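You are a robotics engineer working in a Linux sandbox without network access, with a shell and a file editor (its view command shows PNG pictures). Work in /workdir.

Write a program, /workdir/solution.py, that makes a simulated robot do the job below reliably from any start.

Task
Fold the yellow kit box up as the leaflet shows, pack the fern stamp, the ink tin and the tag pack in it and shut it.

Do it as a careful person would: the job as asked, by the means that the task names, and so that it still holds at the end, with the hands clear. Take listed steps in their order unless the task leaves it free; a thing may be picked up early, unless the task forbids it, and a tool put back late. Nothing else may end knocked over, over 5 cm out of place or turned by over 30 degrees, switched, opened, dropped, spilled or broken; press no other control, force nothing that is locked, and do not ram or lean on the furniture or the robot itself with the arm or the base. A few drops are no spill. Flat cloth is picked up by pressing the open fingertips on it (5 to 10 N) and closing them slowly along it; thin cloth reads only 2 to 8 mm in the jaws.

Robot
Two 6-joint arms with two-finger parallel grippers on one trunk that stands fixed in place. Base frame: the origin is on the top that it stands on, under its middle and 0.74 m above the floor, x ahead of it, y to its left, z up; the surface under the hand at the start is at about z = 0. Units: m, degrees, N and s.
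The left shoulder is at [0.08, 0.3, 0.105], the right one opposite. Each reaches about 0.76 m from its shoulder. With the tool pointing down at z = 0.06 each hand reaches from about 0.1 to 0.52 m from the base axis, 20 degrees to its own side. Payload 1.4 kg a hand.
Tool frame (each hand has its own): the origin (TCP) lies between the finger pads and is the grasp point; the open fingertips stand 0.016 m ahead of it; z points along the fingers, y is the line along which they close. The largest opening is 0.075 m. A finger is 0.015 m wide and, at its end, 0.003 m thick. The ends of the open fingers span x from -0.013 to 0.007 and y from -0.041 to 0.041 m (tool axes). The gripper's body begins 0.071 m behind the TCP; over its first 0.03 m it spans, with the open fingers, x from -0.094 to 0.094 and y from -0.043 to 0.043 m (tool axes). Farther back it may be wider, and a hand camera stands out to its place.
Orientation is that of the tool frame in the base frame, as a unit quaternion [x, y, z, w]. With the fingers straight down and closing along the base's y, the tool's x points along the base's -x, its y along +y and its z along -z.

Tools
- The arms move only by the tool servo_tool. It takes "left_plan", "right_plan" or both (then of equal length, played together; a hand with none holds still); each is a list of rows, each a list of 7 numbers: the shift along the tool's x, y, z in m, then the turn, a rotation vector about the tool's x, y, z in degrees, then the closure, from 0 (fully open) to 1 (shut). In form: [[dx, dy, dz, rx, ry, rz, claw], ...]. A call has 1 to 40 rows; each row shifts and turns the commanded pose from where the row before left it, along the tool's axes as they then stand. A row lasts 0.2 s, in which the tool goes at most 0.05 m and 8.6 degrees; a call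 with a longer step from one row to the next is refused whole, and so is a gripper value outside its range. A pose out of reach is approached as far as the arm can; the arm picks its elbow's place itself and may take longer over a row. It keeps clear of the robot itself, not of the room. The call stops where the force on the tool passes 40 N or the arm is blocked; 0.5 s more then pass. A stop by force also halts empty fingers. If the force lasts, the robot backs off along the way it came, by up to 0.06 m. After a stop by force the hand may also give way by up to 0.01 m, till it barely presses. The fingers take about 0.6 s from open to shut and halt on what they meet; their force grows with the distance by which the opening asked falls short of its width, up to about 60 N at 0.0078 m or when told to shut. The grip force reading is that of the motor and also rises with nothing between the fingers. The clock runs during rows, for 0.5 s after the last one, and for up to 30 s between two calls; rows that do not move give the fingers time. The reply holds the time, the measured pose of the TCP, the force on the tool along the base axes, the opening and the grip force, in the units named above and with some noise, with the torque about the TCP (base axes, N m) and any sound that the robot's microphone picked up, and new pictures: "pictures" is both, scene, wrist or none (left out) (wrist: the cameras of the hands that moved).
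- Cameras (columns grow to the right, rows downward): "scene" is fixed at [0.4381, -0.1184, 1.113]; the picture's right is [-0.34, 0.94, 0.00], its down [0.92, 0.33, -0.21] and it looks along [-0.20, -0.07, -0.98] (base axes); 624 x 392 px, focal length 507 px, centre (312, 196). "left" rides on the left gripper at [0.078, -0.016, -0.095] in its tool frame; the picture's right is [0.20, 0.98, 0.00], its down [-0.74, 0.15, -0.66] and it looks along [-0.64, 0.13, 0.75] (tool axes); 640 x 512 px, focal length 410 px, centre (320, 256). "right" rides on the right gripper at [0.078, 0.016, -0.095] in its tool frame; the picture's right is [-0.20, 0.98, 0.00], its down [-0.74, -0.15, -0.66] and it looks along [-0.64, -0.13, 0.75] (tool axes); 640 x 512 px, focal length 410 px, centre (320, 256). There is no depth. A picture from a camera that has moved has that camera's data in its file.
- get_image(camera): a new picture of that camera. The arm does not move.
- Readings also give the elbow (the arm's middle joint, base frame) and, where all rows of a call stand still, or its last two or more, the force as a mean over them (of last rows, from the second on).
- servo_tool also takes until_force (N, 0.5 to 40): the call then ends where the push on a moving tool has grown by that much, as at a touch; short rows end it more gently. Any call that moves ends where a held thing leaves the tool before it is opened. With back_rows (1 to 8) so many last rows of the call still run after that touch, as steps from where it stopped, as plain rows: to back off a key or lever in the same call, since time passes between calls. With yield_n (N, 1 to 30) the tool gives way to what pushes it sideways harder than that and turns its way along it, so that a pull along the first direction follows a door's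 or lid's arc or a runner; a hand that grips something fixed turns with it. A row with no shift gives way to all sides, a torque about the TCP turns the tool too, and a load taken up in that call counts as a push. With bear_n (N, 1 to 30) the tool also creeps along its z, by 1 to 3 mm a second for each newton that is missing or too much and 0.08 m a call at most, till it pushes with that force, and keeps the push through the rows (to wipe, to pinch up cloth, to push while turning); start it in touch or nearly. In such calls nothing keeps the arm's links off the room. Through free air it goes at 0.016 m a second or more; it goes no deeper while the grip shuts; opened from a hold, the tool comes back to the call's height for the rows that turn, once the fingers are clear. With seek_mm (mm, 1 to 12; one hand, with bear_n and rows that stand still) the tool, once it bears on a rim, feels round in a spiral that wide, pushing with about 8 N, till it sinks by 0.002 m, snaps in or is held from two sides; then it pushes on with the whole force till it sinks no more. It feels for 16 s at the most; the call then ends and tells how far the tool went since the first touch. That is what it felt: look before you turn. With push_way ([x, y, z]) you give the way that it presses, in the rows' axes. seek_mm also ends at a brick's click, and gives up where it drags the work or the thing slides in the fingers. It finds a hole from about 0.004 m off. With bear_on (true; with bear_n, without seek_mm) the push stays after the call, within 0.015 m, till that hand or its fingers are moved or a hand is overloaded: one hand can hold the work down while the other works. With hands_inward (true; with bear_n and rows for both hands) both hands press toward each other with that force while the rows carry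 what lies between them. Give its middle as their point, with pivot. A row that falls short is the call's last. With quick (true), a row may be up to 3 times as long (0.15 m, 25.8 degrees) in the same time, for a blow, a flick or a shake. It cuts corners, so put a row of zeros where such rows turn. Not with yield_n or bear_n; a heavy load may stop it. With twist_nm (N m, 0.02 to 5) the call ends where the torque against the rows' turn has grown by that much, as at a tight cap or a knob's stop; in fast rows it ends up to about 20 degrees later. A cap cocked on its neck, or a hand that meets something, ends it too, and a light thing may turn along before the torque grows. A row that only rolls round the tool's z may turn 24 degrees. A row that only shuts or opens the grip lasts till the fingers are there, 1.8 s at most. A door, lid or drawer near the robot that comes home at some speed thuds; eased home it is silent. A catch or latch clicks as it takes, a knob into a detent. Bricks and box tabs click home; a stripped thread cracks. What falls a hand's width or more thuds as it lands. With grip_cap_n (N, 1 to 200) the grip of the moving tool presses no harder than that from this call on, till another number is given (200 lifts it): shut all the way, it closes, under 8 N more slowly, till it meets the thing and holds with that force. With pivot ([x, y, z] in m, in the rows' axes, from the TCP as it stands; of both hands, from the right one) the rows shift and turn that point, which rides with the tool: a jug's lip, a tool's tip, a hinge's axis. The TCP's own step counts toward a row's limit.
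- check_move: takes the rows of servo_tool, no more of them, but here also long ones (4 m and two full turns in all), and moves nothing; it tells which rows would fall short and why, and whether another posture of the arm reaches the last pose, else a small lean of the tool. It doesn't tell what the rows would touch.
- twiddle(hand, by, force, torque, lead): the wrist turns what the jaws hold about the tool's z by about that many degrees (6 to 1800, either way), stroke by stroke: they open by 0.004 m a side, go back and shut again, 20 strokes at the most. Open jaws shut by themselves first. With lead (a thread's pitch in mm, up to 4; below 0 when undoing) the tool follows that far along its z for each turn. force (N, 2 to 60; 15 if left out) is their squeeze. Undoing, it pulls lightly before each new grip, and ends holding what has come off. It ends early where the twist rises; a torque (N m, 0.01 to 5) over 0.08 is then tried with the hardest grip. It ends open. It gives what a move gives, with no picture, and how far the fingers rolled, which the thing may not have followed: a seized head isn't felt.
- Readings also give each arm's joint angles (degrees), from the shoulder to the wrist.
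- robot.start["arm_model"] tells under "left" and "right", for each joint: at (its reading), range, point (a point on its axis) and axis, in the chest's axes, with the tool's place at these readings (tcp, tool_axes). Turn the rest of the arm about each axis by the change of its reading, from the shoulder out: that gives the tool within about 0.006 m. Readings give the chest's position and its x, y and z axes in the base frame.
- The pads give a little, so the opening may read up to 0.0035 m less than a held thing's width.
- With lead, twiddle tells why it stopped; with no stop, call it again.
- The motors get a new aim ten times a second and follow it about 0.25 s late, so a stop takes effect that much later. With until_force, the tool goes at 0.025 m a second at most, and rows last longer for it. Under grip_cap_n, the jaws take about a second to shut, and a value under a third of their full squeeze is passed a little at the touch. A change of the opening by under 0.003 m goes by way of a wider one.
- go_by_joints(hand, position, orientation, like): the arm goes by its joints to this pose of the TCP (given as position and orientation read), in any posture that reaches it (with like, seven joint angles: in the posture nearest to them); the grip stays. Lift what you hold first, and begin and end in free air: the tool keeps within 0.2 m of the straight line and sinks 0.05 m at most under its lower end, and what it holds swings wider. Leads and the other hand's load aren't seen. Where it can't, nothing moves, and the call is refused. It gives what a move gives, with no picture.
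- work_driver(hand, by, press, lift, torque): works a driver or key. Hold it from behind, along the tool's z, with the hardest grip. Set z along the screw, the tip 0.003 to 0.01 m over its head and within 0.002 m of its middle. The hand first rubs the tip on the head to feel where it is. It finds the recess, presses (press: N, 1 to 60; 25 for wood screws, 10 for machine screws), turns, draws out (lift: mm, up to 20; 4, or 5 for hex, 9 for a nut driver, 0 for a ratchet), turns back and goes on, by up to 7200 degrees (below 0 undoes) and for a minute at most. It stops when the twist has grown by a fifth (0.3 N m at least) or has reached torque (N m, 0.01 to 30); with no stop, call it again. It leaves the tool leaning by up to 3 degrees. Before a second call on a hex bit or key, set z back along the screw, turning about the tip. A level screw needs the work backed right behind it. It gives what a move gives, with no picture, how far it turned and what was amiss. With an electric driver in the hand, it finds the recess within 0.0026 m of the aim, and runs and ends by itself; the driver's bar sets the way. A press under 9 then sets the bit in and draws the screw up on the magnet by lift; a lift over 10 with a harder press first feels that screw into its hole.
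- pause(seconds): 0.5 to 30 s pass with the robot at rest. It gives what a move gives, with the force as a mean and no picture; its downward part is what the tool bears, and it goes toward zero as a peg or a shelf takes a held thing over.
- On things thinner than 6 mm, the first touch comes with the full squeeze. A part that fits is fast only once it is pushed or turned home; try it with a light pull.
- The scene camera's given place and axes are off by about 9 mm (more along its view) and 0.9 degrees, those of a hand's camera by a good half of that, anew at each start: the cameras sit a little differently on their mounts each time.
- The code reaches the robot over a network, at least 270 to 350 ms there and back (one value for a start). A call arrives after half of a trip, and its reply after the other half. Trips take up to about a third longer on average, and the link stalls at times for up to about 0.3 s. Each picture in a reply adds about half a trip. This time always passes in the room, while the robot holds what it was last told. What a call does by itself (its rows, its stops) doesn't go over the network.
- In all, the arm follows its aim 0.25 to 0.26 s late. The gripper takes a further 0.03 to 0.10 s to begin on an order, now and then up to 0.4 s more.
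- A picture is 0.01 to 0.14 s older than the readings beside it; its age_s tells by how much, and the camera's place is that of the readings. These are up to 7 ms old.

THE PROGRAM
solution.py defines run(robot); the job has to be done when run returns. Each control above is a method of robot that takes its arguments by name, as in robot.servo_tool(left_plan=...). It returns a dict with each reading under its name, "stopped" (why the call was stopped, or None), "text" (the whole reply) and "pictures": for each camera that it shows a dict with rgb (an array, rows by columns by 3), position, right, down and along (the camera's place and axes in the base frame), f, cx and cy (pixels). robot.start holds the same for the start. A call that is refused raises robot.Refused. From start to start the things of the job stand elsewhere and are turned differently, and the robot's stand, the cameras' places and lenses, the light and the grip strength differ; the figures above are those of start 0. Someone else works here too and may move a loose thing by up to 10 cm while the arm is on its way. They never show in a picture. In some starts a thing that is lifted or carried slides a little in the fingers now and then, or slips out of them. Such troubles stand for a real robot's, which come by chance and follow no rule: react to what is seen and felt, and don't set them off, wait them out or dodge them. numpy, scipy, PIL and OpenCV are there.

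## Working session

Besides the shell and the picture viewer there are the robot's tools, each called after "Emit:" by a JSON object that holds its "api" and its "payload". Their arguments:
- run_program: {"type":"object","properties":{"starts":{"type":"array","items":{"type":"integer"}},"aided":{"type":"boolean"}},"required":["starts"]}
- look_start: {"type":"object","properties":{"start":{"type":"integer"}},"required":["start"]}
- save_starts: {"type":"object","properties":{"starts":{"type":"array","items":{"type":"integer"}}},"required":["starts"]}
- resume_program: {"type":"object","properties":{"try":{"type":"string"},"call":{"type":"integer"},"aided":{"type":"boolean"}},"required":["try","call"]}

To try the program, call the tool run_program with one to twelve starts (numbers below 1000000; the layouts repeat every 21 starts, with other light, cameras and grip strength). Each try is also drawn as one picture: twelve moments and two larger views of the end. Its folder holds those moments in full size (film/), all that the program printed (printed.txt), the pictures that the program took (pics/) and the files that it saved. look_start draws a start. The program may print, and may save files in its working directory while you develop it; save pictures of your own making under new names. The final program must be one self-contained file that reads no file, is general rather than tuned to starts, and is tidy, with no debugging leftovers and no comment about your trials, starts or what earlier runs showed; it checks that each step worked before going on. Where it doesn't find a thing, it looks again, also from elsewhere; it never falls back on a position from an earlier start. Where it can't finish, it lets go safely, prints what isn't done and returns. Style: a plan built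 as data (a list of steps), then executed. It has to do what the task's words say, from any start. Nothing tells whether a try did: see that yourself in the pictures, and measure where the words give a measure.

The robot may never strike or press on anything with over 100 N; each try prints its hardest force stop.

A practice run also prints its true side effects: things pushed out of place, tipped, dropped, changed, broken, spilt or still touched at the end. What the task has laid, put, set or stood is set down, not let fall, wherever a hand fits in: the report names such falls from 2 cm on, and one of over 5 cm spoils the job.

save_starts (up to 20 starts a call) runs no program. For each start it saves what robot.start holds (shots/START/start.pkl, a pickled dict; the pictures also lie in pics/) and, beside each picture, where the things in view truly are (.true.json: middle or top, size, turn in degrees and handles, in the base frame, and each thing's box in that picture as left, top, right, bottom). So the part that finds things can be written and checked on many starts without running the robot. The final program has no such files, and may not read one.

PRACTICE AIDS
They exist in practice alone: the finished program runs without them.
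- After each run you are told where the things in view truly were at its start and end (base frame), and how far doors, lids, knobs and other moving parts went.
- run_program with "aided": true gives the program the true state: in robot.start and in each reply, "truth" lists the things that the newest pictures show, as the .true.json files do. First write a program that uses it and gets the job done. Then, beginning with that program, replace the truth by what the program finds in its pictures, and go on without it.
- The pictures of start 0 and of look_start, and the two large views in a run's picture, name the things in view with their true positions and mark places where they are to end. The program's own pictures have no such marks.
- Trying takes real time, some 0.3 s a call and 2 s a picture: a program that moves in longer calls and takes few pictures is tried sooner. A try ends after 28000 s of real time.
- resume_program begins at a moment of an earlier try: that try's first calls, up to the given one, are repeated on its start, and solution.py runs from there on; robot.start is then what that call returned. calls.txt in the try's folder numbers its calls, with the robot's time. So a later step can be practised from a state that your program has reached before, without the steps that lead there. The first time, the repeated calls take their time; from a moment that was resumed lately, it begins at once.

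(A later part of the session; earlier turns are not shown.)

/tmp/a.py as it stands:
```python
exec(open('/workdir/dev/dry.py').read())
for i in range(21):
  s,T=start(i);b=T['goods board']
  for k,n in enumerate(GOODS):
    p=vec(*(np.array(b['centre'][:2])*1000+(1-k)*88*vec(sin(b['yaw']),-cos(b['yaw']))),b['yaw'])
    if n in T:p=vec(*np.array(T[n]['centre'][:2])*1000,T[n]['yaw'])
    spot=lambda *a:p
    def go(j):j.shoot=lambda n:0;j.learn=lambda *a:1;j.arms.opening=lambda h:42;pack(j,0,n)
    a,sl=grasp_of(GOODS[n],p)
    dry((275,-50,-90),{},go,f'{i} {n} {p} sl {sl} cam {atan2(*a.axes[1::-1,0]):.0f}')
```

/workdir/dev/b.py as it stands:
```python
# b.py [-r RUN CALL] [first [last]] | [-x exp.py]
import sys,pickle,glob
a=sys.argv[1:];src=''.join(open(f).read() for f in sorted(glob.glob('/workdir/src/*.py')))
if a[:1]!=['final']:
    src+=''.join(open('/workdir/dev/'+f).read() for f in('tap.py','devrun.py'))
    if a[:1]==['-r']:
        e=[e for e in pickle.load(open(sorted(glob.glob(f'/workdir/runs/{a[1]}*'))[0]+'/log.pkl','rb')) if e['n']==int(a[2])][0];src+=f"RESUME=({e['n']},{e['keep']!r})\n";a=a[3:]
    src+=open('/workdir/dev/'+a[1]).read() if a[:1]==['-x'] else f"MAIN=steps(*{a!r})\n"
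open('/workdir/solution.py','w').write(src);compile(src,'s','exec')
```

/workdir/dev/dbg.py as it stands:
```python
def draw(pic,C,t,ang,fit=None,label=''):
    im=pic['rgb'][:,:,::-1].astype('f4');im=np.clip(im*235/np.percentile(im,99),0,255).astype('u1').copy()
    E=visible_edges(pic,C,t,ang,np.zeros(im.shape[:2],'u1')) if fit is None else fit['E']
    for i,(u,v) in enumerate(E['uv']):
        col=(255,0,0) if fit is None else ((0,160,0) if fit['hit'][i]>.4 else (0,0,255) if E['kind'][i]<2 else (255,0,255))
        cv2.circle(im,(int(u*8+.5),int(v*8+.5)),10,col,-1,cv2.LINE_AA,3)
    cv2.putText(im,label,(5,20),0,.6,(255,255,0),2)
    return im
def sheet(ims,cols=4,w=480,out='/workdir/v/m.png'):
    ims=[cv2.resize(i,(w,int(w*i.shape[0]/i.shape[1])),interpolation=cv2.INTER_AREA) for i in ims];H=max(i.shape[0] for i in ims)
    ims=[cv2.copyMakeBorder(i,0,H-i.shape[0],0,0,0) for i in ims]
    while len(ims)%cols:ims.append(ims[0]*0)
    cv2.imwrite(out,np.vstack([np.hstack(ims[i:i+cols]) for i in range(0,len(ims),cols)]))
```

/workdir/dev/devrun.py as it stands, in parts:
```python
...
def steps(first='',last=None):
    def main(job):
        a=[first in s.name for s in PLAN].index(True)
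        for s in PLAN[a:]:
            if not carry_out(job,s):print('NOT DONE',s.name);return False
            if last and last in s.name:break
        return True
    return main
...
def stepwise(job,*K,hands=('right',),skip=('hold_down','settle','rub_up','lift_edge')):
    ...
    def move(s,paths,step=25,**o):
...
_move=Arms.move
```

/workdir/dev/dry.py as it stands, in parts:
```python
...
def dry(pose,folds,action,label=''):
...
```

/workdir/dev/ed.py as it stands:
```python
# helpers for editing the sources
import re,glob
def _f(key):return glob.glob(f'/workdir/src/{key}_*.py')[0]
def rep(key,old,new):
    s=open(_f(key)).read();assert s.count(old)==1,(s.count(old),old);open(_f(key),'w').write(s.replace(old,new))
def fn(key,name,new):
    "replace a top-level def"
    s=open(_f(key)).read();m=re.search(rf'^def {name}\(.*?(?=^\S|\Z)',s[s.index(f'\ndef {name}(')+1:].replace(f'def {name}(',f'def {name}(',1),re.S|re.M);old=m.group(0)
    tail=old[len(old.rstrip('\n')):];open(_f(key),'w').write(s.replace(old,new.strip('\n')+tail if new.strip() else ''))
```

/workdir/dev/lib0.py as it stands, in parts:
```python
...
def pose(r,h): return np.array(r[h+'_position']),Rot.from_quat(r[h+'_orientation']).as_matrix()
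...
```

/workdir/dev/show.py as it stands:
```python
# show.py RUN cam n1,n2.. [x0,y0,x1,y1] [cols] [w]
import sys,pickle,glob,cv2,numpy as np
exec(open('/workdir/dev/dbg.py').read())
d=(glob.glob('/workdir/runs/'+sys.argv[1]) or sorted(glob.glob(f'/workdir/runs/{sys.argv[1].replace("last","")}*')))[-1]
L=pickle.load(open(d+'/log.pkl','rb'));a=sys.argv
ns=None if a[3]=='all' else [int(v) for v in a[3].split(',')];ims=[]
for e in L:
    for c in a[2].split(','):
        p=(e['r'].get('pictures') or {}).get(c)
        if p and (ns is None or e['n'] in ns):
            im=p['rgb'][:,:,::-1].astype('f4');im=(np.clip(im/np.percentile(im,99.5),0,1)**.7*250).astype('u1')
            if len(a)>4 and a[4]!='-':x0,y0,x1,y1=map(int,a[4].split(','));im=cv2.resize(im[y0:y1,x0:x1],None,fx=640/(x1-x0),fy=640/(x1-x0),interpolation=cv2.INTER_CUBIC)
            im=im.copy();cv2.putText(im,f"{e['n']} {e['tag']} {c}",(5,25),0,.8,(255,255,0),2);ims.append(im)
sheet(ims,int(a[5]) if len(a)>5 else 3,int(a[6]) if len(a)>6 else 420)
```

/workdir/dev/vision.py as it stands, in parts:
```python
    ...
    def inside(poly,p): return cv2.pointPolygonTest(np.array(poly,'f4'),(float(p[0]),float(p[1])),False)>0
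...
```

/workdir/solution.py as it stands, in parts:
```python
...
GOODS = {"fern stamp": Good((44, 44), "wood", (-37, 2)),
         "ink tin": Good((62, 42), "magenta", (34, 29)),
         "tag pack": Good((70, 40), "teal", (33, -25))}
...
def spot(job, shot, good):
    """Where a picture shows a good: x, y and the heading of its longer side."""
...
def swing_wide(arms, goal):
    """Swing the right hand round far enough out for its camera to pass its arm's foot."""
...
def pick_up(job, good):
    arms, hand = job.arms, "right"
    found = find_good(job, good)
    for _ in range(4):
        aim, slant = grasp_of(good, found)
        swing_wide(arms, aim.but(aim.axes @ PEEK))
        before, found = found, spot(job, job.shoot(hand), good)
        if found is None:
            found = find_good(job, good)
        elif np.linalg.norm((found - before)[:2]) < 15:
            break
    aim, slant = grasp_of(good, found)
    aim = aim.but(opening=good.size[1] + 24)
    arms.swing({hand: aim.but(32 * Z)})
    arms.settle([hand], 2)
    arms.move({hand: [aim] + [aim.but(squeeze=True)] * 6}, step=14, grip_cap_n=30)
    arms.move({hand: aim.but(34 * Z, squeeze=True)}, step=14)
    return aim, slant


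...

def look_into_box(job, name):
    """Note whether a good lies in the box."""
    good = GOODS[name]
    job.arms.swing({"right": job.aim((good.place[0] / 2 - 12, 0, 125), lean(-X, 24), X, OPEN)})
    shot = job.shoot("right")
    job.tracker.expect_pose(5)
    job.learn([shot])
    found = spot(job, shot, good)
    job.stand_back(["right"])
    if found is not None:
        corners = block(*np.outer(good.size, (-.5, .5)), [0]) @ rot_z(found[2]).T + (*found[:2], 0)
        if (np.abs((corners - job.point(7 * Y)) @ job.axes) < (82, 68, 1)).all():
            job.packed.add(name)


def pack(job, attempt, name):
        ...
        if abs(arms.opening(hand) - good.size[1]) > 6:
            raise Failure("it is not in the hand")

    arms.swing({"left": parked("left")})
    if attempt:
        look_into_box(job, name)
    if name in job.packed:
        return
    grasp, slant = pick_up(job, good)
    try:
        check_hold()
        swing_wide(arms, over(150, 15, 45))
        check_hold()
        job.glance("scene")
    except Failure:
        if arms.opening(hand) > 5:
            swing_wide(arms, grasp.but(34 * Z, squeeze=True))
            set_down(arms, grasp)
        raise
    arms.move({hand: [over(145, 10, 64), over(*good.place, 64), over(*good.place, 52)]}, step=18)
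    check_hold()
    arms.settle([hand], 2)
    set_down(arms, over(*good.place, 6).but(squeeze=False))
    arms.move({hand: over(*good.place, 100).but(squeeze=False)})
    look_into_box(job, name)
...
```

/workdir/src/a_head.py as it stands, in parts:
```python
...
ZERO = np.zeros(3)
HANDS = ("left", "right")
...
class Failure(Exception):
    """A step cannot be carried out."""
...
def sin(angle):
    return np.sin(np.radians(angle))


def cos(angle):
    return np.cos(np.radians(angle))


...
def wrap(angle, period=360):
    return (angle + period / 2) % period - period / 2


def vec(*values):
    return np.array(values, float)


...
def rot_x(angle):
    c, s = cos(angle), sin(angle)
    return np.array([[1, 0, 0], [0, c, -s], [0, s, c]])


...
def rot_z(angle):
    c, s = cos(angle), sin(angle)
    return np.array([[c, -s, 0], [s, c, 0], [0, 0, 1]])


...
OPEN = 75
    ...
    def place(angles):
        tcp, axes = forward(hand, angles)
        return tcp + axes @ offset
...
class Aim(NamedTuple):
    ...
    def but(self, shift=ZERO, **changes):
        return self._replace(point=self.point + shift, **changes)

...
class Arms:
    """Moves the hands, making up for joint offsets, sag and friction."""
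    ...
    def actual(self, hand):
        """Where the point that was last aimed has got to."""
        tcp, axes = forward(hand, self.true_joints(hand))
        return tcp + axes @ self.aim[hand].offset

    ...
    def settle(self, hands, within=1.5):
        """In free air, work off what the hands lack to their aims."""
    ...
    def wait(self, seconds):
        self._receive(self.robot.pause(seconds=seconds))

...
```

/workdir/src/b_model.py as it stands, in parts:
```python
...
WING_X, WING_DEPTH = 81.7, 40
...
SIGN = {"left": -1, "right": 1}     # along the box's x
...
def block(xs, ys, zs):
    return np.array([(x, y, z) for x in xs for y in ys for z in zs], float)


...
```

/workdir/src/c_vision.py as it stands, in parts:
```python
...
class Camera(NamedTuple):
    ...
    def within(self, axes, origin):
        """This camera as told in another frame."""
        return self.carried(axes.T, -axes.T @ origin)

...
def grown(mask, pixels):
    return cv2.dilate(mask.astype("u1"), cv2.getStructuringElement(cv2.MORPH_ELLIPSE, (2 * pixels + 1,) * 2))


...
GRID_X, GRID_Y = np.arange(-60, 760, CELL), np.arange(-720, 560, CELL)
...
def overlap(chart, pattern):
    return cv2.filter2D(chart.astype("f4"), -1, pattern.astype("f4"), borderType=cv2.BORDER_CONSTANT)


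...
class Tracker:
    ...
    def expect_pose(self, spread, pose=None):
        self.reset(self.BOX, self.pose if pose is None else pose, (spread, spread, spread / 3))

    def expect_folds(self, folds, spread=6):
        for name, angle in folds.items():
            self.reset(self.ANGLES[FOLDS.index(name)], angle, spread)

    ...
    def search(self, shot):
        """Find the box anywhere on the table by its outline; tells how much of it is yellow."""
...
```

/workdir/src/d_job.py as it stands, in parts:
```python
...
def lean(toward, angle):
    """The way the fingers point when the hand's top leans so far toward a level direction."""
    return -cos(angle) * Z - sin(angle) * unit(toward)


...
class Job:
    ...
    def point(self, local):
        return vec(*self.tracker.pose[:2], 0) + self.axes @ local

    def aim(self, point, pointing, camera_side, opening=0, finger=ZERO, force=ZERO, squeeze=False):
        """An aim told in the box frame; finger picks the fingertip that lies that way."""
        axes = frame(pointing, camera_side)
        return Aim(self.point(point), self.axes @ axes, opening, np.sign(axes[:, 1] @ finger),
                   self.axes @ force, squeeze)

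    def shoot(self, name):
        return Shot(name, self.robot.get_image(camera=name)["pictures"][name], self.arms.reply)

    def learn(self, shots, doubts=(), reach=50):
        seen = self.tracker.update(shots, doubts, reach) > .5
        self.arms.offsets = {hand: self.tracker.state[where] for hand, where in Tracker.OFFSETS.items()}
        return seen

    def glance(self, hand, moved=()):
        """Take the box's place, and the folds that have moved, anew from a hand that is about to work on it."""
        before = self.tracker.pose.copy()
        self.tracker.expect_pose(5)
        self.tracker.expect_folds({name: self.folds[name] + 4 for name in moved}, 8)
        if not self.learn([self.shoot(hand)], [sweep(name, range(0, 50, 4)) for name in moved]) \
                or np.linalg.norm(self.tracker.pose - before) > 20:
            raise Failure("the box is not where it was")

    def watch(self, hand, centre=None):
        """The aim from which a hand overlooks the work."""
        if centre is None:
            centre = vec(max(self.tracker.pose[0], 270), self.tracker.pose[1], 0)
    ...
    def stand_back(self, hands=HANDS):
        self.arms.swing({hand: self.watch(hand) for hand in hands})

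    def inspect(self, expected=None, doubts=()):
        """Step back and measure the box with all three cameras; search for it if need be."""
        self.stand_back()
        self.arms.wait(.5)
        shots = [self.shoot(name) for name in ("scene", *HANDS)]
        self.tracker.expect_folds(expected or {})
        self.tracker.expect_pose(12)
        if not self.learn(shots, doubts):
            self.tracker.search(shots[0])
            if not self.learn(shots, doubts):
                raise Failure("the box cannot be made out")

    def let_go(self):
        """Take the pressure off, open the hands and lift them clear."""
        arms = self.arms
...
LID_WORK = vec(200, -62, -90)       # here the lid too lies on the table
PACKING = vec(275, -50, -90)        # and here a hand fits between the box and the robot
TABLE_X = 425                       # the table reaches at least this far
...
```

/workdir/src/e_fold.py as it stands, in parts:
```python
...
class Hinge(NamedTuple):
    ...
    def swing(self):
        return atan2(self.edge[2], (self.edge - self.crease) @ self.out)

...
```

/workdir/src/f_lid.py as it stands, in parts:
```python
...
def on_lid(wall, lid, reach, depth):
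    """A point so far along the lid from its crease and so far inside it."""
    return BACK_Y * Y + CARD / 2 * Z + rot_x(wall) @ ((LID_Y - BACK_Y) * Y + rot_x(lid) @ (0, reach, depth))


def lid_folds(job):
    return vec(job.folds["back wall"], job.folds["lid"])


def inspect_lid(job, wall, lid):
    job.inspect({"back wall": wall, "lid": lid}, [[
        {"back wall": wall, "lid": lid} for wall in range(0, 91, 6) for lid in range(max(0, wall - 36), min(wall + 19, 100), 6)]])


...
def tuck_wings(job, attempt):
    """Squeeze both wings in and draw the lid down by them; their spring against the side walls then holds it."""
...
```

```bash
cd /workdir; sed -n 196,412p src/c_vision.py
```

```text
    seeds = [origin]
    for fit in sorted(rough, key=lambda fit: -fit.score):
        apart = [np.abs(match.slopes @ (fit.values - seed)).sum() / (len(match.kinds) + 1) for seed in seeds]
        if len(seeds) < 4 and min(apart) > 2.5:
            seeds.append(fit.values)
    fits = []
    for values in seeds:
        for near, widths in ((24, (8, 6, 4, 3)), (10, (3, 2, 2)), (6, (1.5, 1.2, 1.2))):
            fit = descend(match_at(values, near), values, origin, widths)
            values = fit.values
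        fits.append(fit)
    return max(fits, key=lambda fit: fit.score)


def mount_error(shot, mount):
    """How a hand's camera truly sits, from where it shows its own fingers."""
    spread = vec(4.5, 3.5, 5, .35, .35, .35)
    rows = [((start + (end - start) * share + Y * shot.openings[shot.name] / 2) * (1, sign, 1),
             unit(end - start) * (sign, 1, sign))
            for sign in (1, -1) for start, end in zip(FINGER_OUTLINE, FINGER_OUTLINE[1:])
            for count in [max(3, int(np.linalg.norm(end - start)))] for share in (np.arange(count) + .5) / count]
    points, along = map(np.array, zip(*rows))

    def pixels_at(values, points=points):
        return mount.nudged(values * spread).project(points)

    def match_at(values, reach):
        pixels = pixels_at(values)
        normals = np.array([unit((-y, x)) for x, y in pixels_at(values, points + .1 * along) - pixels])
        edges = Edges(pixels, normals, np.ones(len(points)), np.full(len(points), OUTLINE))
        light = profiles(np.log(shot.light + 6), edges, reach)
        rise = light[:, 5:-3] - light[:, 3:-5]
        return Match(edges.weights, edges.kinds, slopes_of(pixels_at, values, edges),
                     *strongest(np.abs(rise), np.maximum(rise, -.5 * rise) * 4 - .15))

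    return align(6, match_at, 60).values * spread


# ---------------------------------------------------------------- the table from above

CELL = 3
GRID_X, GRID_Y = np.arange(-60, 760, CELL), np.arange(-720, 560, CELL)


def cell_of(points):
    """Column and row in a map of the table."""
    return (np.asarray(points)[..., 1::-1] - (GRID_Y[0], GRID_X[0])) / CELL


def from_above(image, camera, height=0, outside=0):
    """A picture laid out on a level plane: rows along x, columns along y."""
    x, y = np.meshgrid(GRID_X, GRID_Y, indexing="ij")
    pixels = camera.project(np.dstack([x, y, np.full(x.shape, height)])).astype("f4")
    return cv2.remap(image.astype("f4"), pixels[..., 0], pixels[..., 1], cv2.INTER_LINEAR, borderValue=outside)


def stencil(outlines, radius):
    """A small map, with the origin in its middle, in which the outlines are filled."""
    half = int(radius / CELL)
    mask = np.zeros((2 * half + 1,) * 2, "u1")
    for outline in outlines:
        cv2.fillPoly(mask, [(outline[:, 1::-1] / CELL + half).round().astype("i4")], 1)
    return mask


def overlap(chart, pattern):
    return cv2.filter2D(chart.astype("f4"), -1, pattern.astype("f4"), borderType=cv2.BORDER_CONSTANT)


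# ---------------------------------------------------------------- keeping track

class Tracker:
    """Estimates the box's pose and folds together with the errors of the arms and cameras."""

    BOX, SCENE, ANGLES = np.arange(3), np.arange(3, 9), np.arange(21, 21 + len(FOLDS))
    OFFSETS = {"left": np.arange(9, 15), "right": np.arange(15, 21)}
    OFFSET_SPREAD = vec(1, 1, 1, 2.2, 2.2, 2.2)
    SHOT_SPREAD = vec(.7, .7, .7, .25, .25, .25)

    def __init__(self, start):
        self.state = np.zeros(21 + len(FOLDS))
        spread = np.r_[30, 30, 5, 6, 6, 12, .6, .6, .6, self.OFFSET_SPREAD, self.OFFSET_SPREAD, [.3] * len(FOLDS)]
        self.cov = np.diag(spread ** 2)
        self.given_mounts = {}
        for hand in HANDS:
            tcp, axes = read_pose(start, hand)
            self.given_mounts[hand] = Shot(hand, start["pictures"][hand], start).camera.within(axes, tcp)
        self.mounts = dict(self.given_mounts)

    @property
    def pose(self):
        return self.state[self.BOX]

    @property
    def folds(self):
        return dict(zip(FOLDS, self.state[self.ANGLES]))

    def reset(self, indices, values, spread):
        self.state[indices] = values
        self.cov[indices] = 0
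        self.cov[:, indices] = 0
        self.cov[indices, indices] = np.square(spread)

    def expect_pose(self, spread, pose=None):
        self.reset(self.BOX, self.pose if pose is None else pose, (spread, spread, spread / 3))

    def expect_folds(self, folds, spread=6):
        for name, angle in folds.items():
            self.reset(self.ANGLES[FOLDS.index(name)], angle, spread)

    def camera(self, shot, state=None, error=np.zeros(6)):
        state = self.state if state is None else state
        if shot.name == "scene":
            return shot.camera.nudged(state[self.SCENE]).nudged(error, vec(*state[:2], 0))
        given = self.given_mounts[shot.name]
        axes = shot.camera.axes.T @ given.axes
        read = inverse(shot.name, shot.camera.place - axes @ given.place, axes)[0]
        tcp, axes = forward(shot.name, read + state[self.OFFSETS[shot.name]])
        return self.mounts[shot.name].carried(axes, tcp).nudged(error, tcp)

    def box_view(self, shot, state, error=np.zeros(6)):
        """The camera in the box frame, and the folds."""
        camera = self.camera(shot, state, error).within(rot_z(state[2]), vec(*state[:2], 0))
        return camera, dict(zip(FOLDS, state[self.ANGLES]))

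    def mark_arms(self, shot):
        pieces = [piece for hand in HANDS for piece in arm_shapes(
            hand, shot.joints[hand] + self.state[self.OFFSETS[hand]], shot.openings[hand], hand != shot.name)]
        shot.hidden = grown(self.camera(shot).cover(shot.light.shape, pieces), 5)

    def fit_mount(self, hand, shots):
        given = self.given_mounts[hand]
        self.mounts[hand] = given.nudged(np.median([mount_error(shot, given) for shot in shots], 0))

    def search(self, shot):
        """Find the box anywhere on the table by its outline; tells how much of it is yellow."""
        self.mark_arms(shot)
        camera = self.camera(shot)
        chart = from_above((shot.yellow - .5) * (1 - shot.hidden), camera)
        ray = vec(260, -80, 0) - camera.place
        best = (-np.inf,)
        for yaw in range(-180, 180, 3):
            corners = [outline @ rot_z(yaw).T for outline in panel_corners(self.folds)]
            inside = stencil([c - np.outer(c[:, 2] / ray[2], ray) for c in corners], 340).astype("f4")
            score = overlap(chart, 2 * inside - grown(inside, 4))
            row, column = np.unravel_index(score.argmax(), score.shape)
            if score.max() > best[0]:
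                share = .5 + overlap(chart, inside)[row, column] / inside.sum()
                best = score.max(), (GRID_X[row], GRID_Y[column], yaw), share
        self.expect_pose(30, best[1])
        return best[2]

    def fit(self, shots, reach):
        size = len(self.state)
        root = np.linalg.cholesky(self.cov + 1e-9 * np.eye(size))

        def match_one(number, shot, values, reach):
            def view(values):
                error = values[size + 6 * number:][:6] * self.SHOT_SPREAD
                return self.box_view(shot, self.state + root @ values[:size], error)

            def pixels_at(values):
                camera, folds = view(values)
                axes, shifts = (np.array(part)[edges.panels] for part in zip(*panel_frames(folds).values()))
                return camera.project(np.einsum("nij,nj->ni", axes, edges.points) + shifts)

            edges = box_edges(shot, *view(values))
            return edges.weights, edges.kinds, slopes_of(pixels_at, values, edges), *card_steps(shot, edges, reach)

        def match_at(values, reach):
            parts = [match_one(number, shot, values, reach) for number, shot in enumerate(shots)]
            return Match(*map(np.concatenate, zip(*parts)))

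        fit = align(size + 6 * len(shots), match_at, reach)
        prior = np.eye(len(fit.values))
        cov = np.linalg.inv(prior + (fit.information - prior) / 4)[:size, :size]   # neighbouring points err alike
        return fit, self.state + root @ fit.values[:size], root @ cov @ root.T

    def support(self, shots, state):
        """How well the pictures bear out a state, by its edges and by its area."""
        total = 0
        for shot in shots:
            camera, folds = self.box_view(shot, state)
            edges = box_edges(shot, camera, folds)
            belief, places = card_steps(shot, edges, 6)
            found = np.minimum(1, 1.5 * (belief * np.exp(-.5 * (places / 2.2) ** 2)).max(1, initial=0))
            total += edges.weights @ (found - .3 * (edges.kinds != SHADE))
            area = camera.cover(shot.light.shape, panel_corners(folds)) > shot.hidden
            total += (shot.yellow[area] - .5).sum() / 60
        return total

    def update(self, shots, doubts=(), reach=50):
        """Fit the estimate to pictures; doubts lists, fold by fold, other states worth trying."""
        for shot in shots:
            self.mark_arms(shot)
        for indices in self.OFFSETS.values():
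            self.cov[indices, indices] += (.03 * self.OFFSET_SPREAD) ** 2
        fit, state, cov = self.fit(shots, reach)
        better = {}
        for options in doubts:
            states = [state] + [self.with_folds(state, option) for option in options]
            choice = np.argmax([self.support(shots, s) - 4 * (s is not state) for s in states])
            if choice:
                state = states[choice]
                better.update(options[choice - 1])
        if better:
            self.expect_folds(better, 4)
            fit, state, cov = self.fit(shots, reach)
        if fit.share > .5:
            self.state, self.cov = state, cov
        return fit.share

    def with_folds(self, state, folds):
        state = state.copy()
        state[self.ANGLES[[FOLDS.index(name) for name in folds]]] = list(folds.values())
        return state
```

```bash
cd /workdir; cat > /tmp/p.py <<'EOF'
exec(open('/workdir/dev/ed.py').read())
rep('c','''    def search(self, shot):
        """Find the box anywhere on the table by its outline; tells how much of it is yellow."""''','''    def search(self, shot, near=ZERO, radius=1000, swing=180):
        """Find the box by its outline, so far and so much turned from a pose; tells how much of it is yellow."""''')
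rep('c','''        best = (-np.inf,)
        for yaw in range(-180, 180, 3):''','''        beyond = np.hypot(GRID_X[:, None] - near[0], GRID_Y - near[1]) > radius
        best = (-np.inf,)
        for yaw in wrap(near[2] + np.arange(-swing, swing, 3)):''')
rep('c','score = overlap(chart, 2 * inside - grown(inside, 4))','score = overlap(chart, 2 * inside - grown(inside, 4)) - inside.size * beyond')
rep('d','''        self.tracker.expect_pose(12)
        if not self.learn(shots, doubts):
            self.tracker.search(shots[0])
            if not self.learn(shots, doubts):
                raise Failure("the box cannot be made out")
''','''        before = self.tracker.pose
        self.tracker.expect_pose(12)
        for scope in ((), (130, 21), (250, 60), (1000, 180)):
            if scope:
                self.tracker.search(shots[0], before, *scope)
            if self.learn(shots, doubts):
                return
        self.tracker.expect_pose(12, before)
        raise Failure("the box cannot be made out")
''')
fn('g','look_into_box','''def reach_in_box(job, good, found):
    """How far a good reaches out of the box's floor; below 0 it lies within."""
    corners = block(*np.outer(good.size, (-.5, .5)), [0]) @ rot_z(found[2]).T + (*found[:2], 0)
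    return (np.abs((corners - job.point(7 * Y)) @ job.axes)[:, :2] - (82, 68)).max()


def look_into_box(job, name):
    """Note whether a good lies in the box."""
    good = GOODS[name]
    job.arms.swing({"right": job.aim((good.place[0] + 38, 0, 125), -Z, X, OPEN)})
    shot = job.shoot("right")
    job.tracker.expect_pose(5)
    job.learn([shot])
    found = spot(job, shot, good)
    job.stand_back(["right"])
    if found is not None and reach_in_box(job, good, found) < 0:
        job.packed.add(name)
''')
rep('g','''    arms.move({hand: aim.but(34 * Z, squeeze=True)}, step=14)
    return aim, slant''','''    arms.move({hand: aim.but(lift, squeeze=True)}, step=14)
    return aim, slant''')
rep('g','''    arms.swing({hand: aim.but(32 * Z)})
''','''    lift = Z * (58 if reach_in_box(job, good, found) < 110 else 34)
    arms.swing({hand: aim.but(lift)})
''')
rep('g','''    grasp, slant = pick_up(job, good)
    try:''','''    grasp, slant = pick_up(job, good)
    lifted = arms.aim[hand]
    try:''')
rep('g','swing_wide(arms, grasp.but(34 * Z, squeeze=True))','swing_wide(arms, lifted)')
EOF
python3 /tmp/p.py; python3 /tmp/a.py | sed 's/(275, -50, -90)//' | cut -c1-170 | grep -E 'FAIL|look|arms|mast' | head -4
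cat > dev/e11.py <<'EOF'
def MAIN(job):
    steps('pack the ink','pack the tag')(job)
    job.inspect()
EOF
python3 dev/b.py -r 061 536 -x e11.py
```

```text
(no output)
```

Emit:
{"api": "resume_program", "payload": {"try": "061_start7", "call": 536, "aided": true}}

```text
start 7: the program ran to its end; ended at 1208 s after 73 calls; force stops 0; side effects: none; picture: runs/062_start7/film.png
truly, at the start (base frame, m): yellow kit box middle [0.264, -0.109, 0.002], turned 32.0 degrees; fern stamp middle [0.378, -0.389, 0.015], turned 90.0 degrees; yellow kit box inside top [0.263, -0.108, 0.003], turned 32.0 degrees; ink tin middle [0.29, -0.39, 0.015], turned 90.0 degrees; tag pack middle [0.202, -0.39, 0.015], turned 90.0 degrees; yellow kit box inner wall middle [0.346, -0.241, 0.002], turned to 0.0 degrees (shut 90.0, open 0.0); yellow t-shirt middle [0.3, 0.234, 0.032], its own corners (two of the hem, then the upper outer ends) [[0.332, 0.212, 0.001], [0.332, 0.232, 0.003], [0.284, 0.324, 0.001], [0.364, 0.172, 0.006]], the middle of its top edge [0.189, 0.2, 0.004], 21% lying open; yellow kit box wall top middle [0.332, -0.218, 0.002], turned to -0.0 degrees (shut 90.0, open 0.0); yellow kit box front wall middle [0.317, -0.195, 0.002], turned to -0.0 degrees (shut 90.0, open 0.0); goods board middle [0.29, -0.39, 0.003], turned 90.0 degrees; yellow kit box right front ear middle [0.412, -0.138, 0.002], turned to -0.0 degrees (shut 90.0, open 0.0); yellow kit box left front ear middle [0.224, -0.255, 0.002], turned to -0.0 degrees (shut 90.0, open 0.0); yellow kit box right lid wing middle [0.243, 0.113, 0.002], turned to 0.0 degrees (shut 90.0, open 0.0); yellow kit box right side middle [0.357, -0.051, 0.002], turned to 0.0 degrees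 (shut 90.0, open 0.0); yellow kit box left side middle [0.17, -0.168, 0.002], turned to 0.0 degrees (shut 90.0, open 0.0); yellow kit box right back ear middle [0.304, 0.034, 0.002], turned to 0.0 degrees (shut 90.0, open 0.0)
truly, at the end (base frame, m): yellow kit box middle [0.281, -0.053, 0.002], turned -94.0 degrees; fern stamp middle [0.286, -0.012, 0.012], turned 87.0 degrees; yellow kit box inside top [0.283, -0.053, 0.003], turned -94.0 degrees; ink tin middle [0.309, -0.085, 0.012], turned 87.0 degrees; tag pack middle [0.255, -0.082, 0.012], turned 87.0 degrees; yellow t-shirt middle [0.3, 0.234, 0.032], its own corners (two of the hem, then the upper outer ends) [[0.332, 0.212, 0.001], [0.332, 0.232, 0.003], [0.284, 0.324, 0.001], [0.364, 0.172, 0.006]], the middle of its top edge [0.188, 0.2, 0.004], 21% lying open; yellow kit box right side middle [0.276, -0.14, 0.026], turned to 90.2 degrees (shut 90.0, open 0.0); yellow kit box left side middle [0.286, 0.033, 0.026], turned to 91.2 degrees (shut 90.0, open 0.0); yellow kit box wall top middle [0.207, -0.049, 0.05], turned to 80.2 degrees (shut 90.0, open 0.0); yellow kit box left front ear middle [0.211, 0.008, 0.025], turned to 89.6 degrees (shut 90.0, open 0.0); yellow kit box inner wall middle [0.211, -0.049, 0.027], turned to 98.8 degrees (shut 90.0, open 0.0); yellow kit box front wall middle [0.204, -0.049, 0.026], turned to 89.5 degrees (shut 90.0, open 0.0); yellow kit box right back ear middle [0.351, -0.117, 0.025], turned to 88.7 degrees (shut 90.0, open 0.0); yellow kit box left lid wing middle [0.423, 0.03, 0.107], turned to 58.6 degrees (shut 90.0, open 0.0); yellow kit box left back ear middle [0.357, 0.001, 0.025], turned to 90.5 degrees (shut 90.0, open 0.0); yellow kit box right lid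 wing middle [0.413, -0.155, 0.106], turned to 52.0 degrees (shut 90.0, open 0.0)
truly, parts that move: yellow kit box inner wall turns from 90 (shut) to 0 (open) degrees: 0 at the start, 0 to 98.8 on the way, 98.8 at the end; yellow kit box wall top turns from 90 (shut) to 0 (open) degrees: -0 at the start, -0 to 80.2 on the way, 80.2 at the end; yellow kit box front wall turns from 90 (shut) to 0 (open) degrees: -0 at the start, -0 to 89.5 on the way, 89.5 at the end; yellow kit box right front ear turns from 90 (shut) to 0 (open) degrees: -0 at the start, -0 to 89.6 on the way, 89.6 at the end; yellow kit box left front ear turns from 90 (shut) to 0 (open) degrees: -0 at the start, -0 to 89.6 on the way, 89.6 at the end; yellow kit box right lid wing turns from 90 (shut) to 0 (open) degrees: 0 at the start, 0 to 52 on the way, 52 at the end; yellow kit box right side turns from 90 (shut) to 0 (open) degrees: 0 at the start, 0 to 90.2 on the way, 90.2 at the end; yellow kit box left side turns from 90 (shut) to 0 (open) degrees: 0 at the start, 0 to 91.2 on the way, 91.2 at the end
```

```bash
cd /workdir; ./o | grep -v -E 'settle|swing_wide'; python3 dev/show.py 062 right all - 4 300
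```

```text
runs/062_start7
== @536 pack the ink tin
#545 pick_up t1109 rF0,0,4 w41  tin=288,-390,15,92,0  
#546 pick_up t1110 rF1,-1,0 w41  tin=292,-391,46,92,1  
   @550 see1 0.87 -6.9,3.0,0.9
#551 pack t1118 rF1,1,0 w41  tin=303,-85,56,87,1  
#555 set_down t1124 rF-2,-2,0 w41  tin=309,-85,14,87,1  
#556 set_down t1126 rF0,0,0 w52  tin=309,-85,12,87,0  
   @559 see1 0.80 -8.5,2.9,0.5
== @560 pack the tag pack
#567 pick_up t1142 rF1,0,2 w64  pack=230,-387,15,90,0  
#569 pick_up t1148 rF-1,0,6 w0  board=295,-390,3,90,0 pack=278,-384,15,90,0  
pack the tag pack: it is not in the hand
   @579 see3 0.93 -6.4,3.1,0.7
   @582 see1 0.79 -8.2,3.1,0.5
#591 pick_up t1183 rF-1,0,-1 w39  pack=277,-383,46,91,0  
   @594 see1 0.85 -6.8,3.0,0.9
#595 pack t1190 rF0,0,0 w39  pack=253,-86,53,87,1  
#599 set_down t1195 rF0,0,1 w39  pack=255,-82,15,87,1  
#600 set_down t1197 rF-1,-1,0 w49  pack=255,-82,12,87,0  
   @603 see1 0.80 -6.8,2.0,0.2
   @609 see3 0.93 -6.2,3.2,0.7
== @609 end t=1206.7
```

```bash
cd /workdir; cat > /tmp/p.py <<'EOF'
exec(open('/workdir/dev/ed.py').read())
fn('f','tuck_wings','''def tuck_wings(job, attempt):
    """Squeeze both wings in and draw the lid down by them; their spring against the side walls then holds it."""
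    arms = job.arms
    reach, depth = 74, 29

    def by_wings(folds, wing=None, gap=0, squeeze=0, press=0):
        aims = {}
        for hand in HANDS:
            angle, out = wing or job.folds[hand + " wing"], SIGN[hand] * X
            point = on_lid(*folds, reach, depth * sin(angle)) + (WING_X + 3 + depth * cos(angle) + gap) * out
            aims[hand] = job.aim(point, rot_x(8) @ lean(out, 40), -Y - .3 * out,
                                 force=-squeeze * out - press * Z)
        return aims

    def follow(*stages, step=25):
        arms.move({hand: [stage[hand] for stage in stages] for hand in HANDS}, step)

    arms.swing(by_wings(lid_folds(job), gap=50))
    for hand in HANDS:
        job.glance(hand)
    start = lid_folds(job)
    follow(by_wings(start, gap=12))
    arms.settle(HANDS, 2)
    follow(by_wings(start), by_wings(start, 78, 0, 1), *[by_wings(start, 98, 0, 2.5)] * 2, step=6)
    follow(*[by_wings(folds, 98, 0, 2.5, folds[1] / 70)
             for folds in ((52, 24), (54, 36), (54, 48), (56, 60), (64, 68), (76, 76), (80, 80)) if sum(folds) > start.sum()], step=7)
    arms.wait(3)
    follow(by_wings((78, 76), 88), by_wings((78, 74), 88, 25), by_wings((70, 60), 88, 50), step=12)
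    job.tracker.expect_folds({"left wing": 87, "right wing": 87}, 3)
    inspect_lid(job, 76, 74)
''')
EOF
python3 /tmp/p.py
cat > /tmp/a2.py <<'EOF'
exec(open('/workdir/dev/dry.py').read())
for y in(-50,-100):dry((278,y,-92),{'back wall':45,'lid':14,'left wing':58,'right wing':55},lambda j:tuck_wings(j,0))
EOF
python3 /tmp/a2.py
cat >> dev/devrun.py <<'EOF'
def stepwise2(job,*K,pics=()):
    def move(s,paths,step=25,**o):
        if len(paths)<2 or inspect.stack(0)[1].function=='settle':return _move(s,paths,step,**o)
        job.robot.quiet=True;f=lambda v:','.join(f'{a:.0f}' for a in v)
        for i in range(len(paths['left'])):
            _move(s,{h:[p[i]] for h,p in paths.items()},step,**o)
            for c in pics:job.shoot(c)
            T=job.robot.T;b=T['box'];B=rot_z(b[3]);O=vec(b[0],b[1],0)+job.gauge;o_=''
            for h in HANDS:
                a=(s.actual(h)-O)@B;l=(a-on_lid(T['BW'],T['L'],0,0))@rot_x(T['BW']+T['L']);o_+=f" |{f(a)} r,d {f(l[1:])} lag {f((s.aim[h].point-s.actual(h))@B)}"
            print(f"#{job.robot.n}{o_} box {f(b[[0,1,3]])}",*[f'{k}={T.get(k,0):.0f}' for k in K])
        job.robot.quiet=False
    job.gauge=vec(*(job.tracker.pose[:2]-job.robot.T['box'][:2]),0);Arms.move=move
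EOF
cat > dev/e11.py <<'EOF'
TRIES=1
def MAIN(job):
    stepwise2(job,'BW','L','LLW','RLW',pics=('scene',))
    if steps('tuck','tuck')(job):
        stepwise(job,'BW','L','LLW','RLW','LF');steps('shut')(job)
EOF
python3 dev/b.py -r 062 609 -x e11.py
```

```text
 (278, -50, -92) 
 (278, -100, -92) 
```

Emit:
{"api": "resume_program", "payload": {"try": "062_start7", "call": 609, "aided": true}}

```text
start 7: the program ran to its end; ended at 1282 s after 50 calls; force stops 0; side effects: none; picture: runs/063_start7/film.png
truly, at the start (base frame, m): yellow kit box middle [0.264, -0.109, 0.002], turned 32.0 degrees; fern stamp middle [0.378, -0.389, 0.015], turned 90.0 degrees; yellow kit box inside top [0.263, -0.108, 0.003], turned 32.0 degrees; ink tin middle [0.29, -0.39, 0.015], turned 90.0 degrees; tag pack middle [0.202, -0.39, 0.015], turned 90.0 degrees; yellow kit box inner wall middle [0.346, -0.241, 0.002], turned to 0.0 degrees (shut 90.0, open 0.0); yellow t-shirt middle [0.3, 0.234, 0.032], its own corners (two of the hem, then the upper outer ends) [[0.332, 0.212, 0.001], [0.332, 0.232, 0.003], [0.284, 0.324, 0.001], [0.364, 0.172, 0.006]], the middle of its top edge [0.189, 0.2, 0.004], 21% lying open; yellow kit box wall top middle [0.332, -0.218, 0.002], turned to -0.0 degrees (shut 90.0, open 0.0); yellow kit box front wall middle [0.317, -0.195, 0.002], turned to -0.0 degrees (shut 90.0, open 0.0); goods board middle [0.29, -0.39, 0.003], turned 90.0 degrees; yellow kit box right front ear middle [0.412, -0.138, 0.002], turned to -0.0 degrees (shut 90.0, open 0.0); yellow kit box left front ear middle [0.224, -0.255, 0.002], turned to -0.0 degrees (shut 90.0, open 0.0); yellow kit box right lid wing middle [0.243, 0.113, 0.002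], turned to 0.0 degrees (shut 90.0, open 0.0); yellow kit box right side middle [0.357, -0.051, 0.002], turned to 0.0 degrees (shut 90.0, open 0.0); yellow kit box left side middle [0.17, -0.168, 0.002], turned to 0.0 degrees (shut 90.0, open 0.0); yellow kit box right back ear middle [0.304, 0.034, 0.002], turned to 0.0 degrees (shut 90.0, open 0.0)
truly, at the end (base frame, m): yellow kit box middle [0.166, -0.051, 0.002], turned -94.0 degrees; fern stamp middle [0.173, -0.011, 0.012], turned 87.0 degrees; yellow kit box inside top [0.168, -0.051, 0.003], turned -94.0 degrees; ink tin middle [0.197, -0.084, 0.012], turned 86.0 degrees; tag pack middle [0.142, -0.08, 0.012], turned 86.0 degrees; yellow kit box right lid wing middle [0.297, -0.153, 0.107], turned to 52.0 degrees (shut 90.0, open 0.0); yellow kit box right side middle [0.16, -0.137, 0.026], turned to 90.2 degrees (shut 90.0, open 0.0); yellow kit box left lid wing middle [0.308, 0.031, 0.107], turned to 58.6 degrees (shut 90.0, open 0.0); yellow kit box right back ear middle [0.236, -0.115, 0.025], turned to 88.4 degrees (shut 90.0, open 0.0); yellow t-shirt middle [0.3, 0.234, 0.032], its own corners (two of the hem, then the upper outer ends) [[0.332, 0.212, 0.001], [0.332, 0.232, 0.003], [0.284, 0.324, 0.001], [0.364, 0.172, 0.006]], the middle of its top edge [0.188, 0.2, 0.004], 21% lying open; yellow kit box left side middle [0.172, 0.035, 0.026], turned to 91.2 degrees (shut 90.0, open 0.0); yellow kit box left back ear middle [0.243, 0.003, 0.025], turned to 90.5 degrees (shut 90.0, open 0.0); yellow kit box lid middle [0.314, -0.061, 0.096], turned to 13.7 degrees (shut 90.0, open 0.0); yellow kit box lid flap middle [0.334, -0.062, 0.166], turned to 93.7 degrees (shut 90.0, open 0.0); yellow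 kit box wall top middle [0.093, -0.046, 0.05], turned to 80.2 degrees (shut 90.0, open 0.0); yellow kit box back wall middle [0.259, -0.057, 0.019], turned to 44.7 degrees (shut 90.0, open 0.0)
truly, parts that move: yellow kit box inner wall turns from 90 (shut) to 0 (open) degrees: 0 at the start, 0 to 98.8 on the way, 98.8 at the end; yellow kit box wall top turns from 90 (shut) to 0 (open) degrees: -0 at the start, -0 to 80.2 on the way, 80.2 at the end; yellow kit box front wall turns from 90 (shut) to 0 (open) degrees: -0 at the start, -0 to 89.5 on the way, 89.5 at the end; yellow kit box right front ear turns from 90 (shut) to 0 (open) degrees: -0 at the start, -0 to -0 on the way, -0 at the end; yellow kit box left front ear turns from 90 (shut) to 0 (open) degrees: -0 at the start, -0 to -0 on the way, -0 at the end; yellow kit box right lid wing turns from 90 (shut) to 0 (open) degrees: 0 at the start, 0 to 54.1 on the way, 52 at the end; yellow kit box right side turns from 90 (shut) to 0 (open) degrees: 0 at the start, 0 to 90.2 on the way, 90.2 at the end; yellow kit box left side turns from 90 (shut) to 0 (open) degrees: 0 at the start, 0 to 91.2 on the way, 91.2 at the end
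```

```bash
cd /workdir; ./o
```

```text
runs/063_start7
== @609 tuck the wings in
   @611 see1 0.54 -5.6,5.0,0.7
   @612 see1 0.59 -7.3,1.2,0.4
#614 |-109,128,111 r,d 73,24 lag -1,-1,-0 |114,133,119 r,d 82,24 lag 2,-2,-10 box 281,-53,-94 BW=45 L=14 LLW=59 RLW=52
#618 |-102,130,109 r,d 73,19 lag 2,-2,1 |106,134,110 r,d 76,17 lag -4,-2,-1 box 280,-55,-94 BW=46 L=14 LLW=61 RLW=53
#620 |-92,132,110 r,d 75,3 lag 1,-1,2 |93,136,108 r,d 74,-1 lag -2,-3,4 box 274,-54,-94 BW=52 L=15 LLW=62 RLW=53
#622 |-80,133,116 r,d 79,-11 lag -8,-1,-4 |68,137,111 r,d 76,-16 lag 5,2,1 box 270,-56,-96 BW=59 L=16 LLW=59 RLW=52
#624 |-80,133,116 r,d 79,-11 lag -8,-1,-4 |68,137,111 r,d 76,-16 lag 5,2,1 box 270,-56,-96 BW=59 L=16 LLW=59 RLW=52
#626 |-79,114,119 r,d 75,-9 lag -7,0,-1 |69,115,119 r,d 75,-11 lag 6,-0,-0 box 261,-59,-94 BW=66 L=17 LLW=59 RLW=52
#628 |-79,95,117 r,d 69,-8 lag -8,-1,-2 |70,95,116 r,d 68,-8 lag 5,-0,-1 box 261,-59,-94 BW=74 L=19 LLW=59 RLW=52
#630 |-77,87,109 r,d 60,-9 lag -8,-0,-2 |71,85,108 r,d 58,-7 lag 5,-0,-0 box 255,-59,-93 BW=78 L=20 LLW=59 RLW=52
#632 |-79,105,97 r,d 51,-8 lag -7,1,-1 |71,107,96 r,d 51,-10 lag 5,-2,-1 box 219,-57,-93 BW=69 L=18 LLW=59 RLW=52
#634 |-78,108,84 r,d 39,-9 lag -7,0,-3 |74,108,80 r,d 35,-9 lag 3,-1,1 box 199,-55,-93 BW=67 L=17 LLW=59 RLW=52
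#636 |-77,119,60 r,d 22,-11 lag -6,-0,-2 |75,118,58 r,d 19,-11 lag 3,-1,0 box 171,-52,-93 BW=58 L=16 LLW=59 RLW=52
#638 |-77,119,51 r,d 14,-11 lag -5,-0,-3 |77,117,46 r,d 9,-10 lag 2,0,1 box 167,-51,-93 BW=55 L=15 LLW=59 RLW=52
#641 |-90,120,53 r,d 19,-7 lag -0,-0,2 |84,121,52 r,d 17,-8 lag -3,1,4 box 166,-51,-94 BW=52 L=14 LLW=59 RLW=52
#643 |-114,123,58 r,d 26,1 lag -1,-3,-0 |109,122,56 r,d 23,1 lag -2,-0,2 box 166,-51,-94 BW=45 L=14 LLW=59 RLW=52
#645 |-138,138,85 r,d 57,2 lag -1,-3,-0 |132,138,83 r,d 55,2 lag -1,-0,2 box 166,-51,-94 BW=45 L=14 LLW=59 RLW=52
   @650 see3 0.20 107.7,-0.8,0.4 BW~72(45) L~48(14) LLW~87(59) RLW~87(52)
   @650 see3 0.20 80.0,-9.0,-5.6 BW~72(45) L~48(14) LLW~87(59) RLW~87(52)
   @650 see3 0.20 80.0,-9.0,-5.6 BW~72(45) L~48(14) LLW~87(59) RLW~87(52)
   @650 see3 0.20 80.0,-9.0,-5.6 BW~72(45) L~48(14) LLW~87(59) RLW~87(52)
tuck the wings in: the box cannot be made out
   @659 see3 0.20 107.7,-0.8,0.4 BW~72(45) L~48(14) LLW~87(59) RLW~87(52)
   @659 see3 0.21 80.0,-9.0,-5.6 BW~72(45) L~48(14) LLW~87(59) RLW~87(52)
   @659 see3 0.21 80.0,-9.0,-5.6 BW~72(45) L~48(14) LLW~87(59) RLW~87(52)
   @659 see3 0.21 80.0,-9.0,-5.6 BW~72(45) L~48(14) LLW~87(59) RLW~87(52)
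NOT DONE tuck the wings in
== @659 end t=1280.3
```

```bash
cd /workdir; grep -n -A3 'FINGER_OUTLINE =' src/b_model.py; grep -n -A22 'def arm_shapes' src/b_model.py; cat > /tmp/p.py <<'EOF'
exec(open('/workdir/dev/ed.py').read())
rep('f','''            aims[hand] = job.aim(point, rot_x(8) @ lean(out, 40), -Y - .3 * out,
                                 force=-squeeze * out - press * Z)
''','''            aims[hand] = job.aim(point, rot_x(30 - 22 * shut) @ lean(out, 26 + 12 * shut), -Y - .3 * shut * out,
                                 force=-squeeze * out - press * Z)
''')
rep('f','''        aims = {}
''','''        aims, shut = {}, np.interp(sum(folds), (70, 140), (0, 1))
''')
rep('d','''        self.tracker.expect_folds(expected or {})
        before = self.tracker.pose
        self.tracker.expect_pose(12)
        for scope in ((), (130, 21), (250, 60), (1000, 180)):
            if scope:
                self.tracker.search(shots[0], before, *scope)
            if self.learn(shots, doubts):
                return
''','''        before = self.tracker.pose
        shapes = [expected, {name: self.folds[name] for name in expected}] if expected else [{}]
        for scope in ((), (130, 21), (250, 60), (1000, 180)):
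            for folds in shapes:
                self.tracker.expect_folds(folds)
                self.tracker.expect_pose(12)
                if scope:
                    self.tracker.search(shots[0], before, *scope)
                if self.learn(shots, doubts):
                    return
''')
rep('f','''def inspect_lid(job, wall, lid):
    job.inspect({"back wall": wall, "lid": lid}, [[''','''def inspect_lid(job, wall, lid, wings=None):
    job.inspect({"back wall": wall, "lid": lid, **{hand + " wing": wings for hand in HANDS if wings}}, [[''')
rep('f','''    job.tracker.expect_folds({"left wing": 87, "right wing": 87}, 3)
    inspect_lid(job, 76, 74)''','''    inspect_lid(job, 76, 74, 87)''')
EOF
python3 /tmp/p.py; python3 /tmp/a2.py; python3 dev/b.py -r 062 609 -x e11.py
```

```text
104:FINGER_OUTLINE = np.array([(6.3, 18.5, -38), (6, 7.5, -11), (6, 2.9, 14.7), (5.7, 2.2, 16),
105-                           (5.7, .1, 16), (-5.5, .1, 16), (-22.2, .2, -4), (-40.4, 1.6, -24)])
106-
107-
118:def arm_shapes(hand, q, opening, whole=True):
119-    """Convex pieces of the gripper, and with whole of the rest of the arm too."""
120-    (shoulder, elbow, wrist, knuckle, tcp), axes = arm_links(hand, q)
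121-    pieces = [block((-88, 0), (-48, 48), (-85, -60))]
122-    for sign in (1, -1):
123-        rings = [block((low, high), (sign * opening / 2, sign * (opening / 2 + thick)), (z,))
124-                 for z, low, high, thick in FINGER_SECTIONS]
125-        pieces += [np.vstack(pair) for pair in zip(rings, rings[1:])]
126-    if whole:
127-        camera_y = -16 * SIDE[hand]
128-        pieces += [block((-20, 98), (camera_y - 15, camera_y + 15), (-119, -92)),
129-                   rod(vec(-44, 0, -115), vec(-44, 0, -170), 32)]
130-    pieces = [piece @ axes.T + tcp for piece in pieces]
131-    if whole:
132-        pieces += [rod(shoulder, elbow, 45), rod(elbow, wrist, 55), rod(wrist, knuckle, 48)]
133-    return pieces
134-
 (278, -50, -92) 
 (278, -100, -92) stand_back camr 93 
```

```bash
cd /workdir; cat > /tmp/p.py <<'EOF'
exec(open('/workdir/dev/ed.py').read())
rep('f','lean(out, 26 + 12 * shut), -Y - .3 * shut * out,','lean(out, 23 + 13 * shut), -Y - (.1 + .2 * shut) * out,')
EOF
python3 /tmp/p.py; python3 /tmp/a2.py; python3 dev/b.py -r 062 609 -x e11.py
```

```text
 (278, -50, -92) 
 (278, -100, -92) stand_back camr 94 
```

Emit:
{"api": "resume_program", "payload": {"try": "062_start7", "call": 609, "aided": true}}

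```text
start 7: the program ran to its end; ended at 1254 s after 42 calls; force stops 0; side effects: none; picture: runs/064_start7/film.png
truly, at the start (base frame, m): yellow kit box middle [0.264, -0.109, 0.002], turned 32.0 degrees; fern stamp middle [0.378, -0.389, 0.015], turned 90.0 degrees; yellow kit box inside top [0.263, -0.108, 0.003], turned 32.0 degrees; ink tin middle [0.29, -0.39, 0.015], turned 90.0 degrees; tag pack middle [0.202, -0.39, 0.015], turned 90.0 degrees; yellow kit box inner wall middle [0.346, -0.241, 0.002], turned to 0.0 degrees (shut 90.0, open 0.0); yellow t-shirt middle [0.3, 0.234, 0.032], its own corners (two of the hem, then the upper outer ends) [[0.332, 0.212, 0.001], [0.332, 0.232, 0.003], [0.284, 0.324, 0.001], [0.364, 0.172, 0.006]], the middle of its top edge [0.189, 0.2, 0.004], 21% lying open; yellow kit box wall top middle [0.332, -0.218, 0.002], turned to -0.0 degrees (shut 90.0, open 0.0); yellow kit box front wall middle [0.317, -0.195, 0.002], turned to -0.0 degrees (shut 90.0, open 0.0); goods board middle [0.29, -0.39, 0.003], turned 90.0 degrees; yellow kit box right front ear middle [0.412, -0.138, 0.002], turned to -0.0 degrees (shut 90.0, open 0.0); yellow kit box left front ear middle [0.224, -0.255, 0.002], turned to -0.0 degrees (shut 90.0, open 0.0); yellow kit box right lid wing middle [0.243, 0.113, 0.002], turned to 0.0 degrees (shut 90.0, open 0.0); yellow kit box right side middle [0.357, -0.051, 0.002], turned to 0.0 degrees (shut 90.0, open 0.0); yellow kit box left side middle [0.17, -0.168, 0.002], turned to 0.0 degrees (shut 90.0, open 0.0); yellow kit box right back ear middle [0.304, 0.034, 0.002], turned to 0.0 degrees (shut 90.0, open 0.0)
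truly, at the end (base frame, m): yellow kit box middle [0.277, -0.053, 0.002], turned -95.0 degrees; fern stamp middle [0.283, -0.012, 0.012], turned 86.0 degrees; yellow kit box inside top [0.279, -0.053, 0.003], turned -95.0 degrees; ink tin middle [0.304, -0.086, 0.012], turned 85.0 degrees; tag pack middle [0.251, -0.081, 0.012], turned 85.0 degrees; yellow kit box right side middle [0.269, -0.139, 0.026], turned to 90.6 degrees (shut 90.0, open 0.0); yellow t-shirt middle [0.3, 0.234, 0.032], its own corners (two of the hem, then the upper outer ends) [[0.332, 0.212, 0.001], [0.332, 0.232, 0.003], [0.284, 0.324, 0.001], [0.364, 0.172, 0.006]], the middle of its top edge [0.188, 0.2, 0.004], 21% lying open; yellow kit box left side middle [0.285, 0.033, 0.026], turned to 91.2 degrees (shut 90.0, open 0.0); yellow kit box left front ear middle [0.209, 0.01, 0.025], turned to 89.6 degrees (shut 90.0, open 0.0); yellow kit box wall top middle [0.204, -0.046, 0.05], turned to 80.2 degrees (shut 90.0, open 0.0); yellow kit box inner wall middle [0.208, -0.047, 0.027], turned to 98.8 degrees (shut 90.0, open 0.0); yellow kit box front wall middle [0.201, -0.046, 0.026], turned to 89.5 degrees (shut 90.0, open 0.0); yellow kit box right back ear middle [0.345, -0.119, 0.025], turned to 88.6 degrees (shut 90.0, open 0.0); yellow kit box left back ear middle [0.355, -0.001, 0.025], turned to 90.5 degrees (shut 90.0, open 0.0); yellow kit box left lid wing middle [0.428, 0.025, 0.103], turned to 60.3 degrees (shut 90.0, open 0.0); yellow kit box right lid wing middle [0.412, -0.158, 0.103], turned to 54.9 degrees (shut 90.0, open 0.0)
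truly, parts that move: yellow kit box inner wall turns from 90 (shut) to 0 (open) degrees: 0 at the start, 0 to 98.8 on the way, 98.8 at the end; yellow kit box wall top turns from 90 (shut) to 0 (open) degrees: -0 at the start, -0 to 80.2 on the way, 80.2 at the end; yellow kit box front wall turns from 90 (shut) to 0 (open) degrees: -0 at the start, -0 to 89.5 on the way, 89.5 at the end; yellow kit box right front ear turns from 90 (shut) to 0 (open) degrees: -0 at the start, -0 to -0 on the way, -0 at the end; yellow kit box left front ear turns from 90 (shut) to 0 (open) degrees: -0 at the start, -0 to 89.6 on the way, 89.6 at the end; yellow kit box right lid wing turns from 90 (shut) to 0 (open) degrees: 0 at the start, 0 to 95 on the way, 54.9 at the end; yellow kit box right side turns from 90 (shut) to 0 (open) degrees: 0 at the start, 0 to 90.6 on the way, 90.6 at the end; yellow kit box left side turns from 90 (shut) to 0 (open) degrees: 0 at the start, 0 to 91.2 on the way, 91.2 at the end
```

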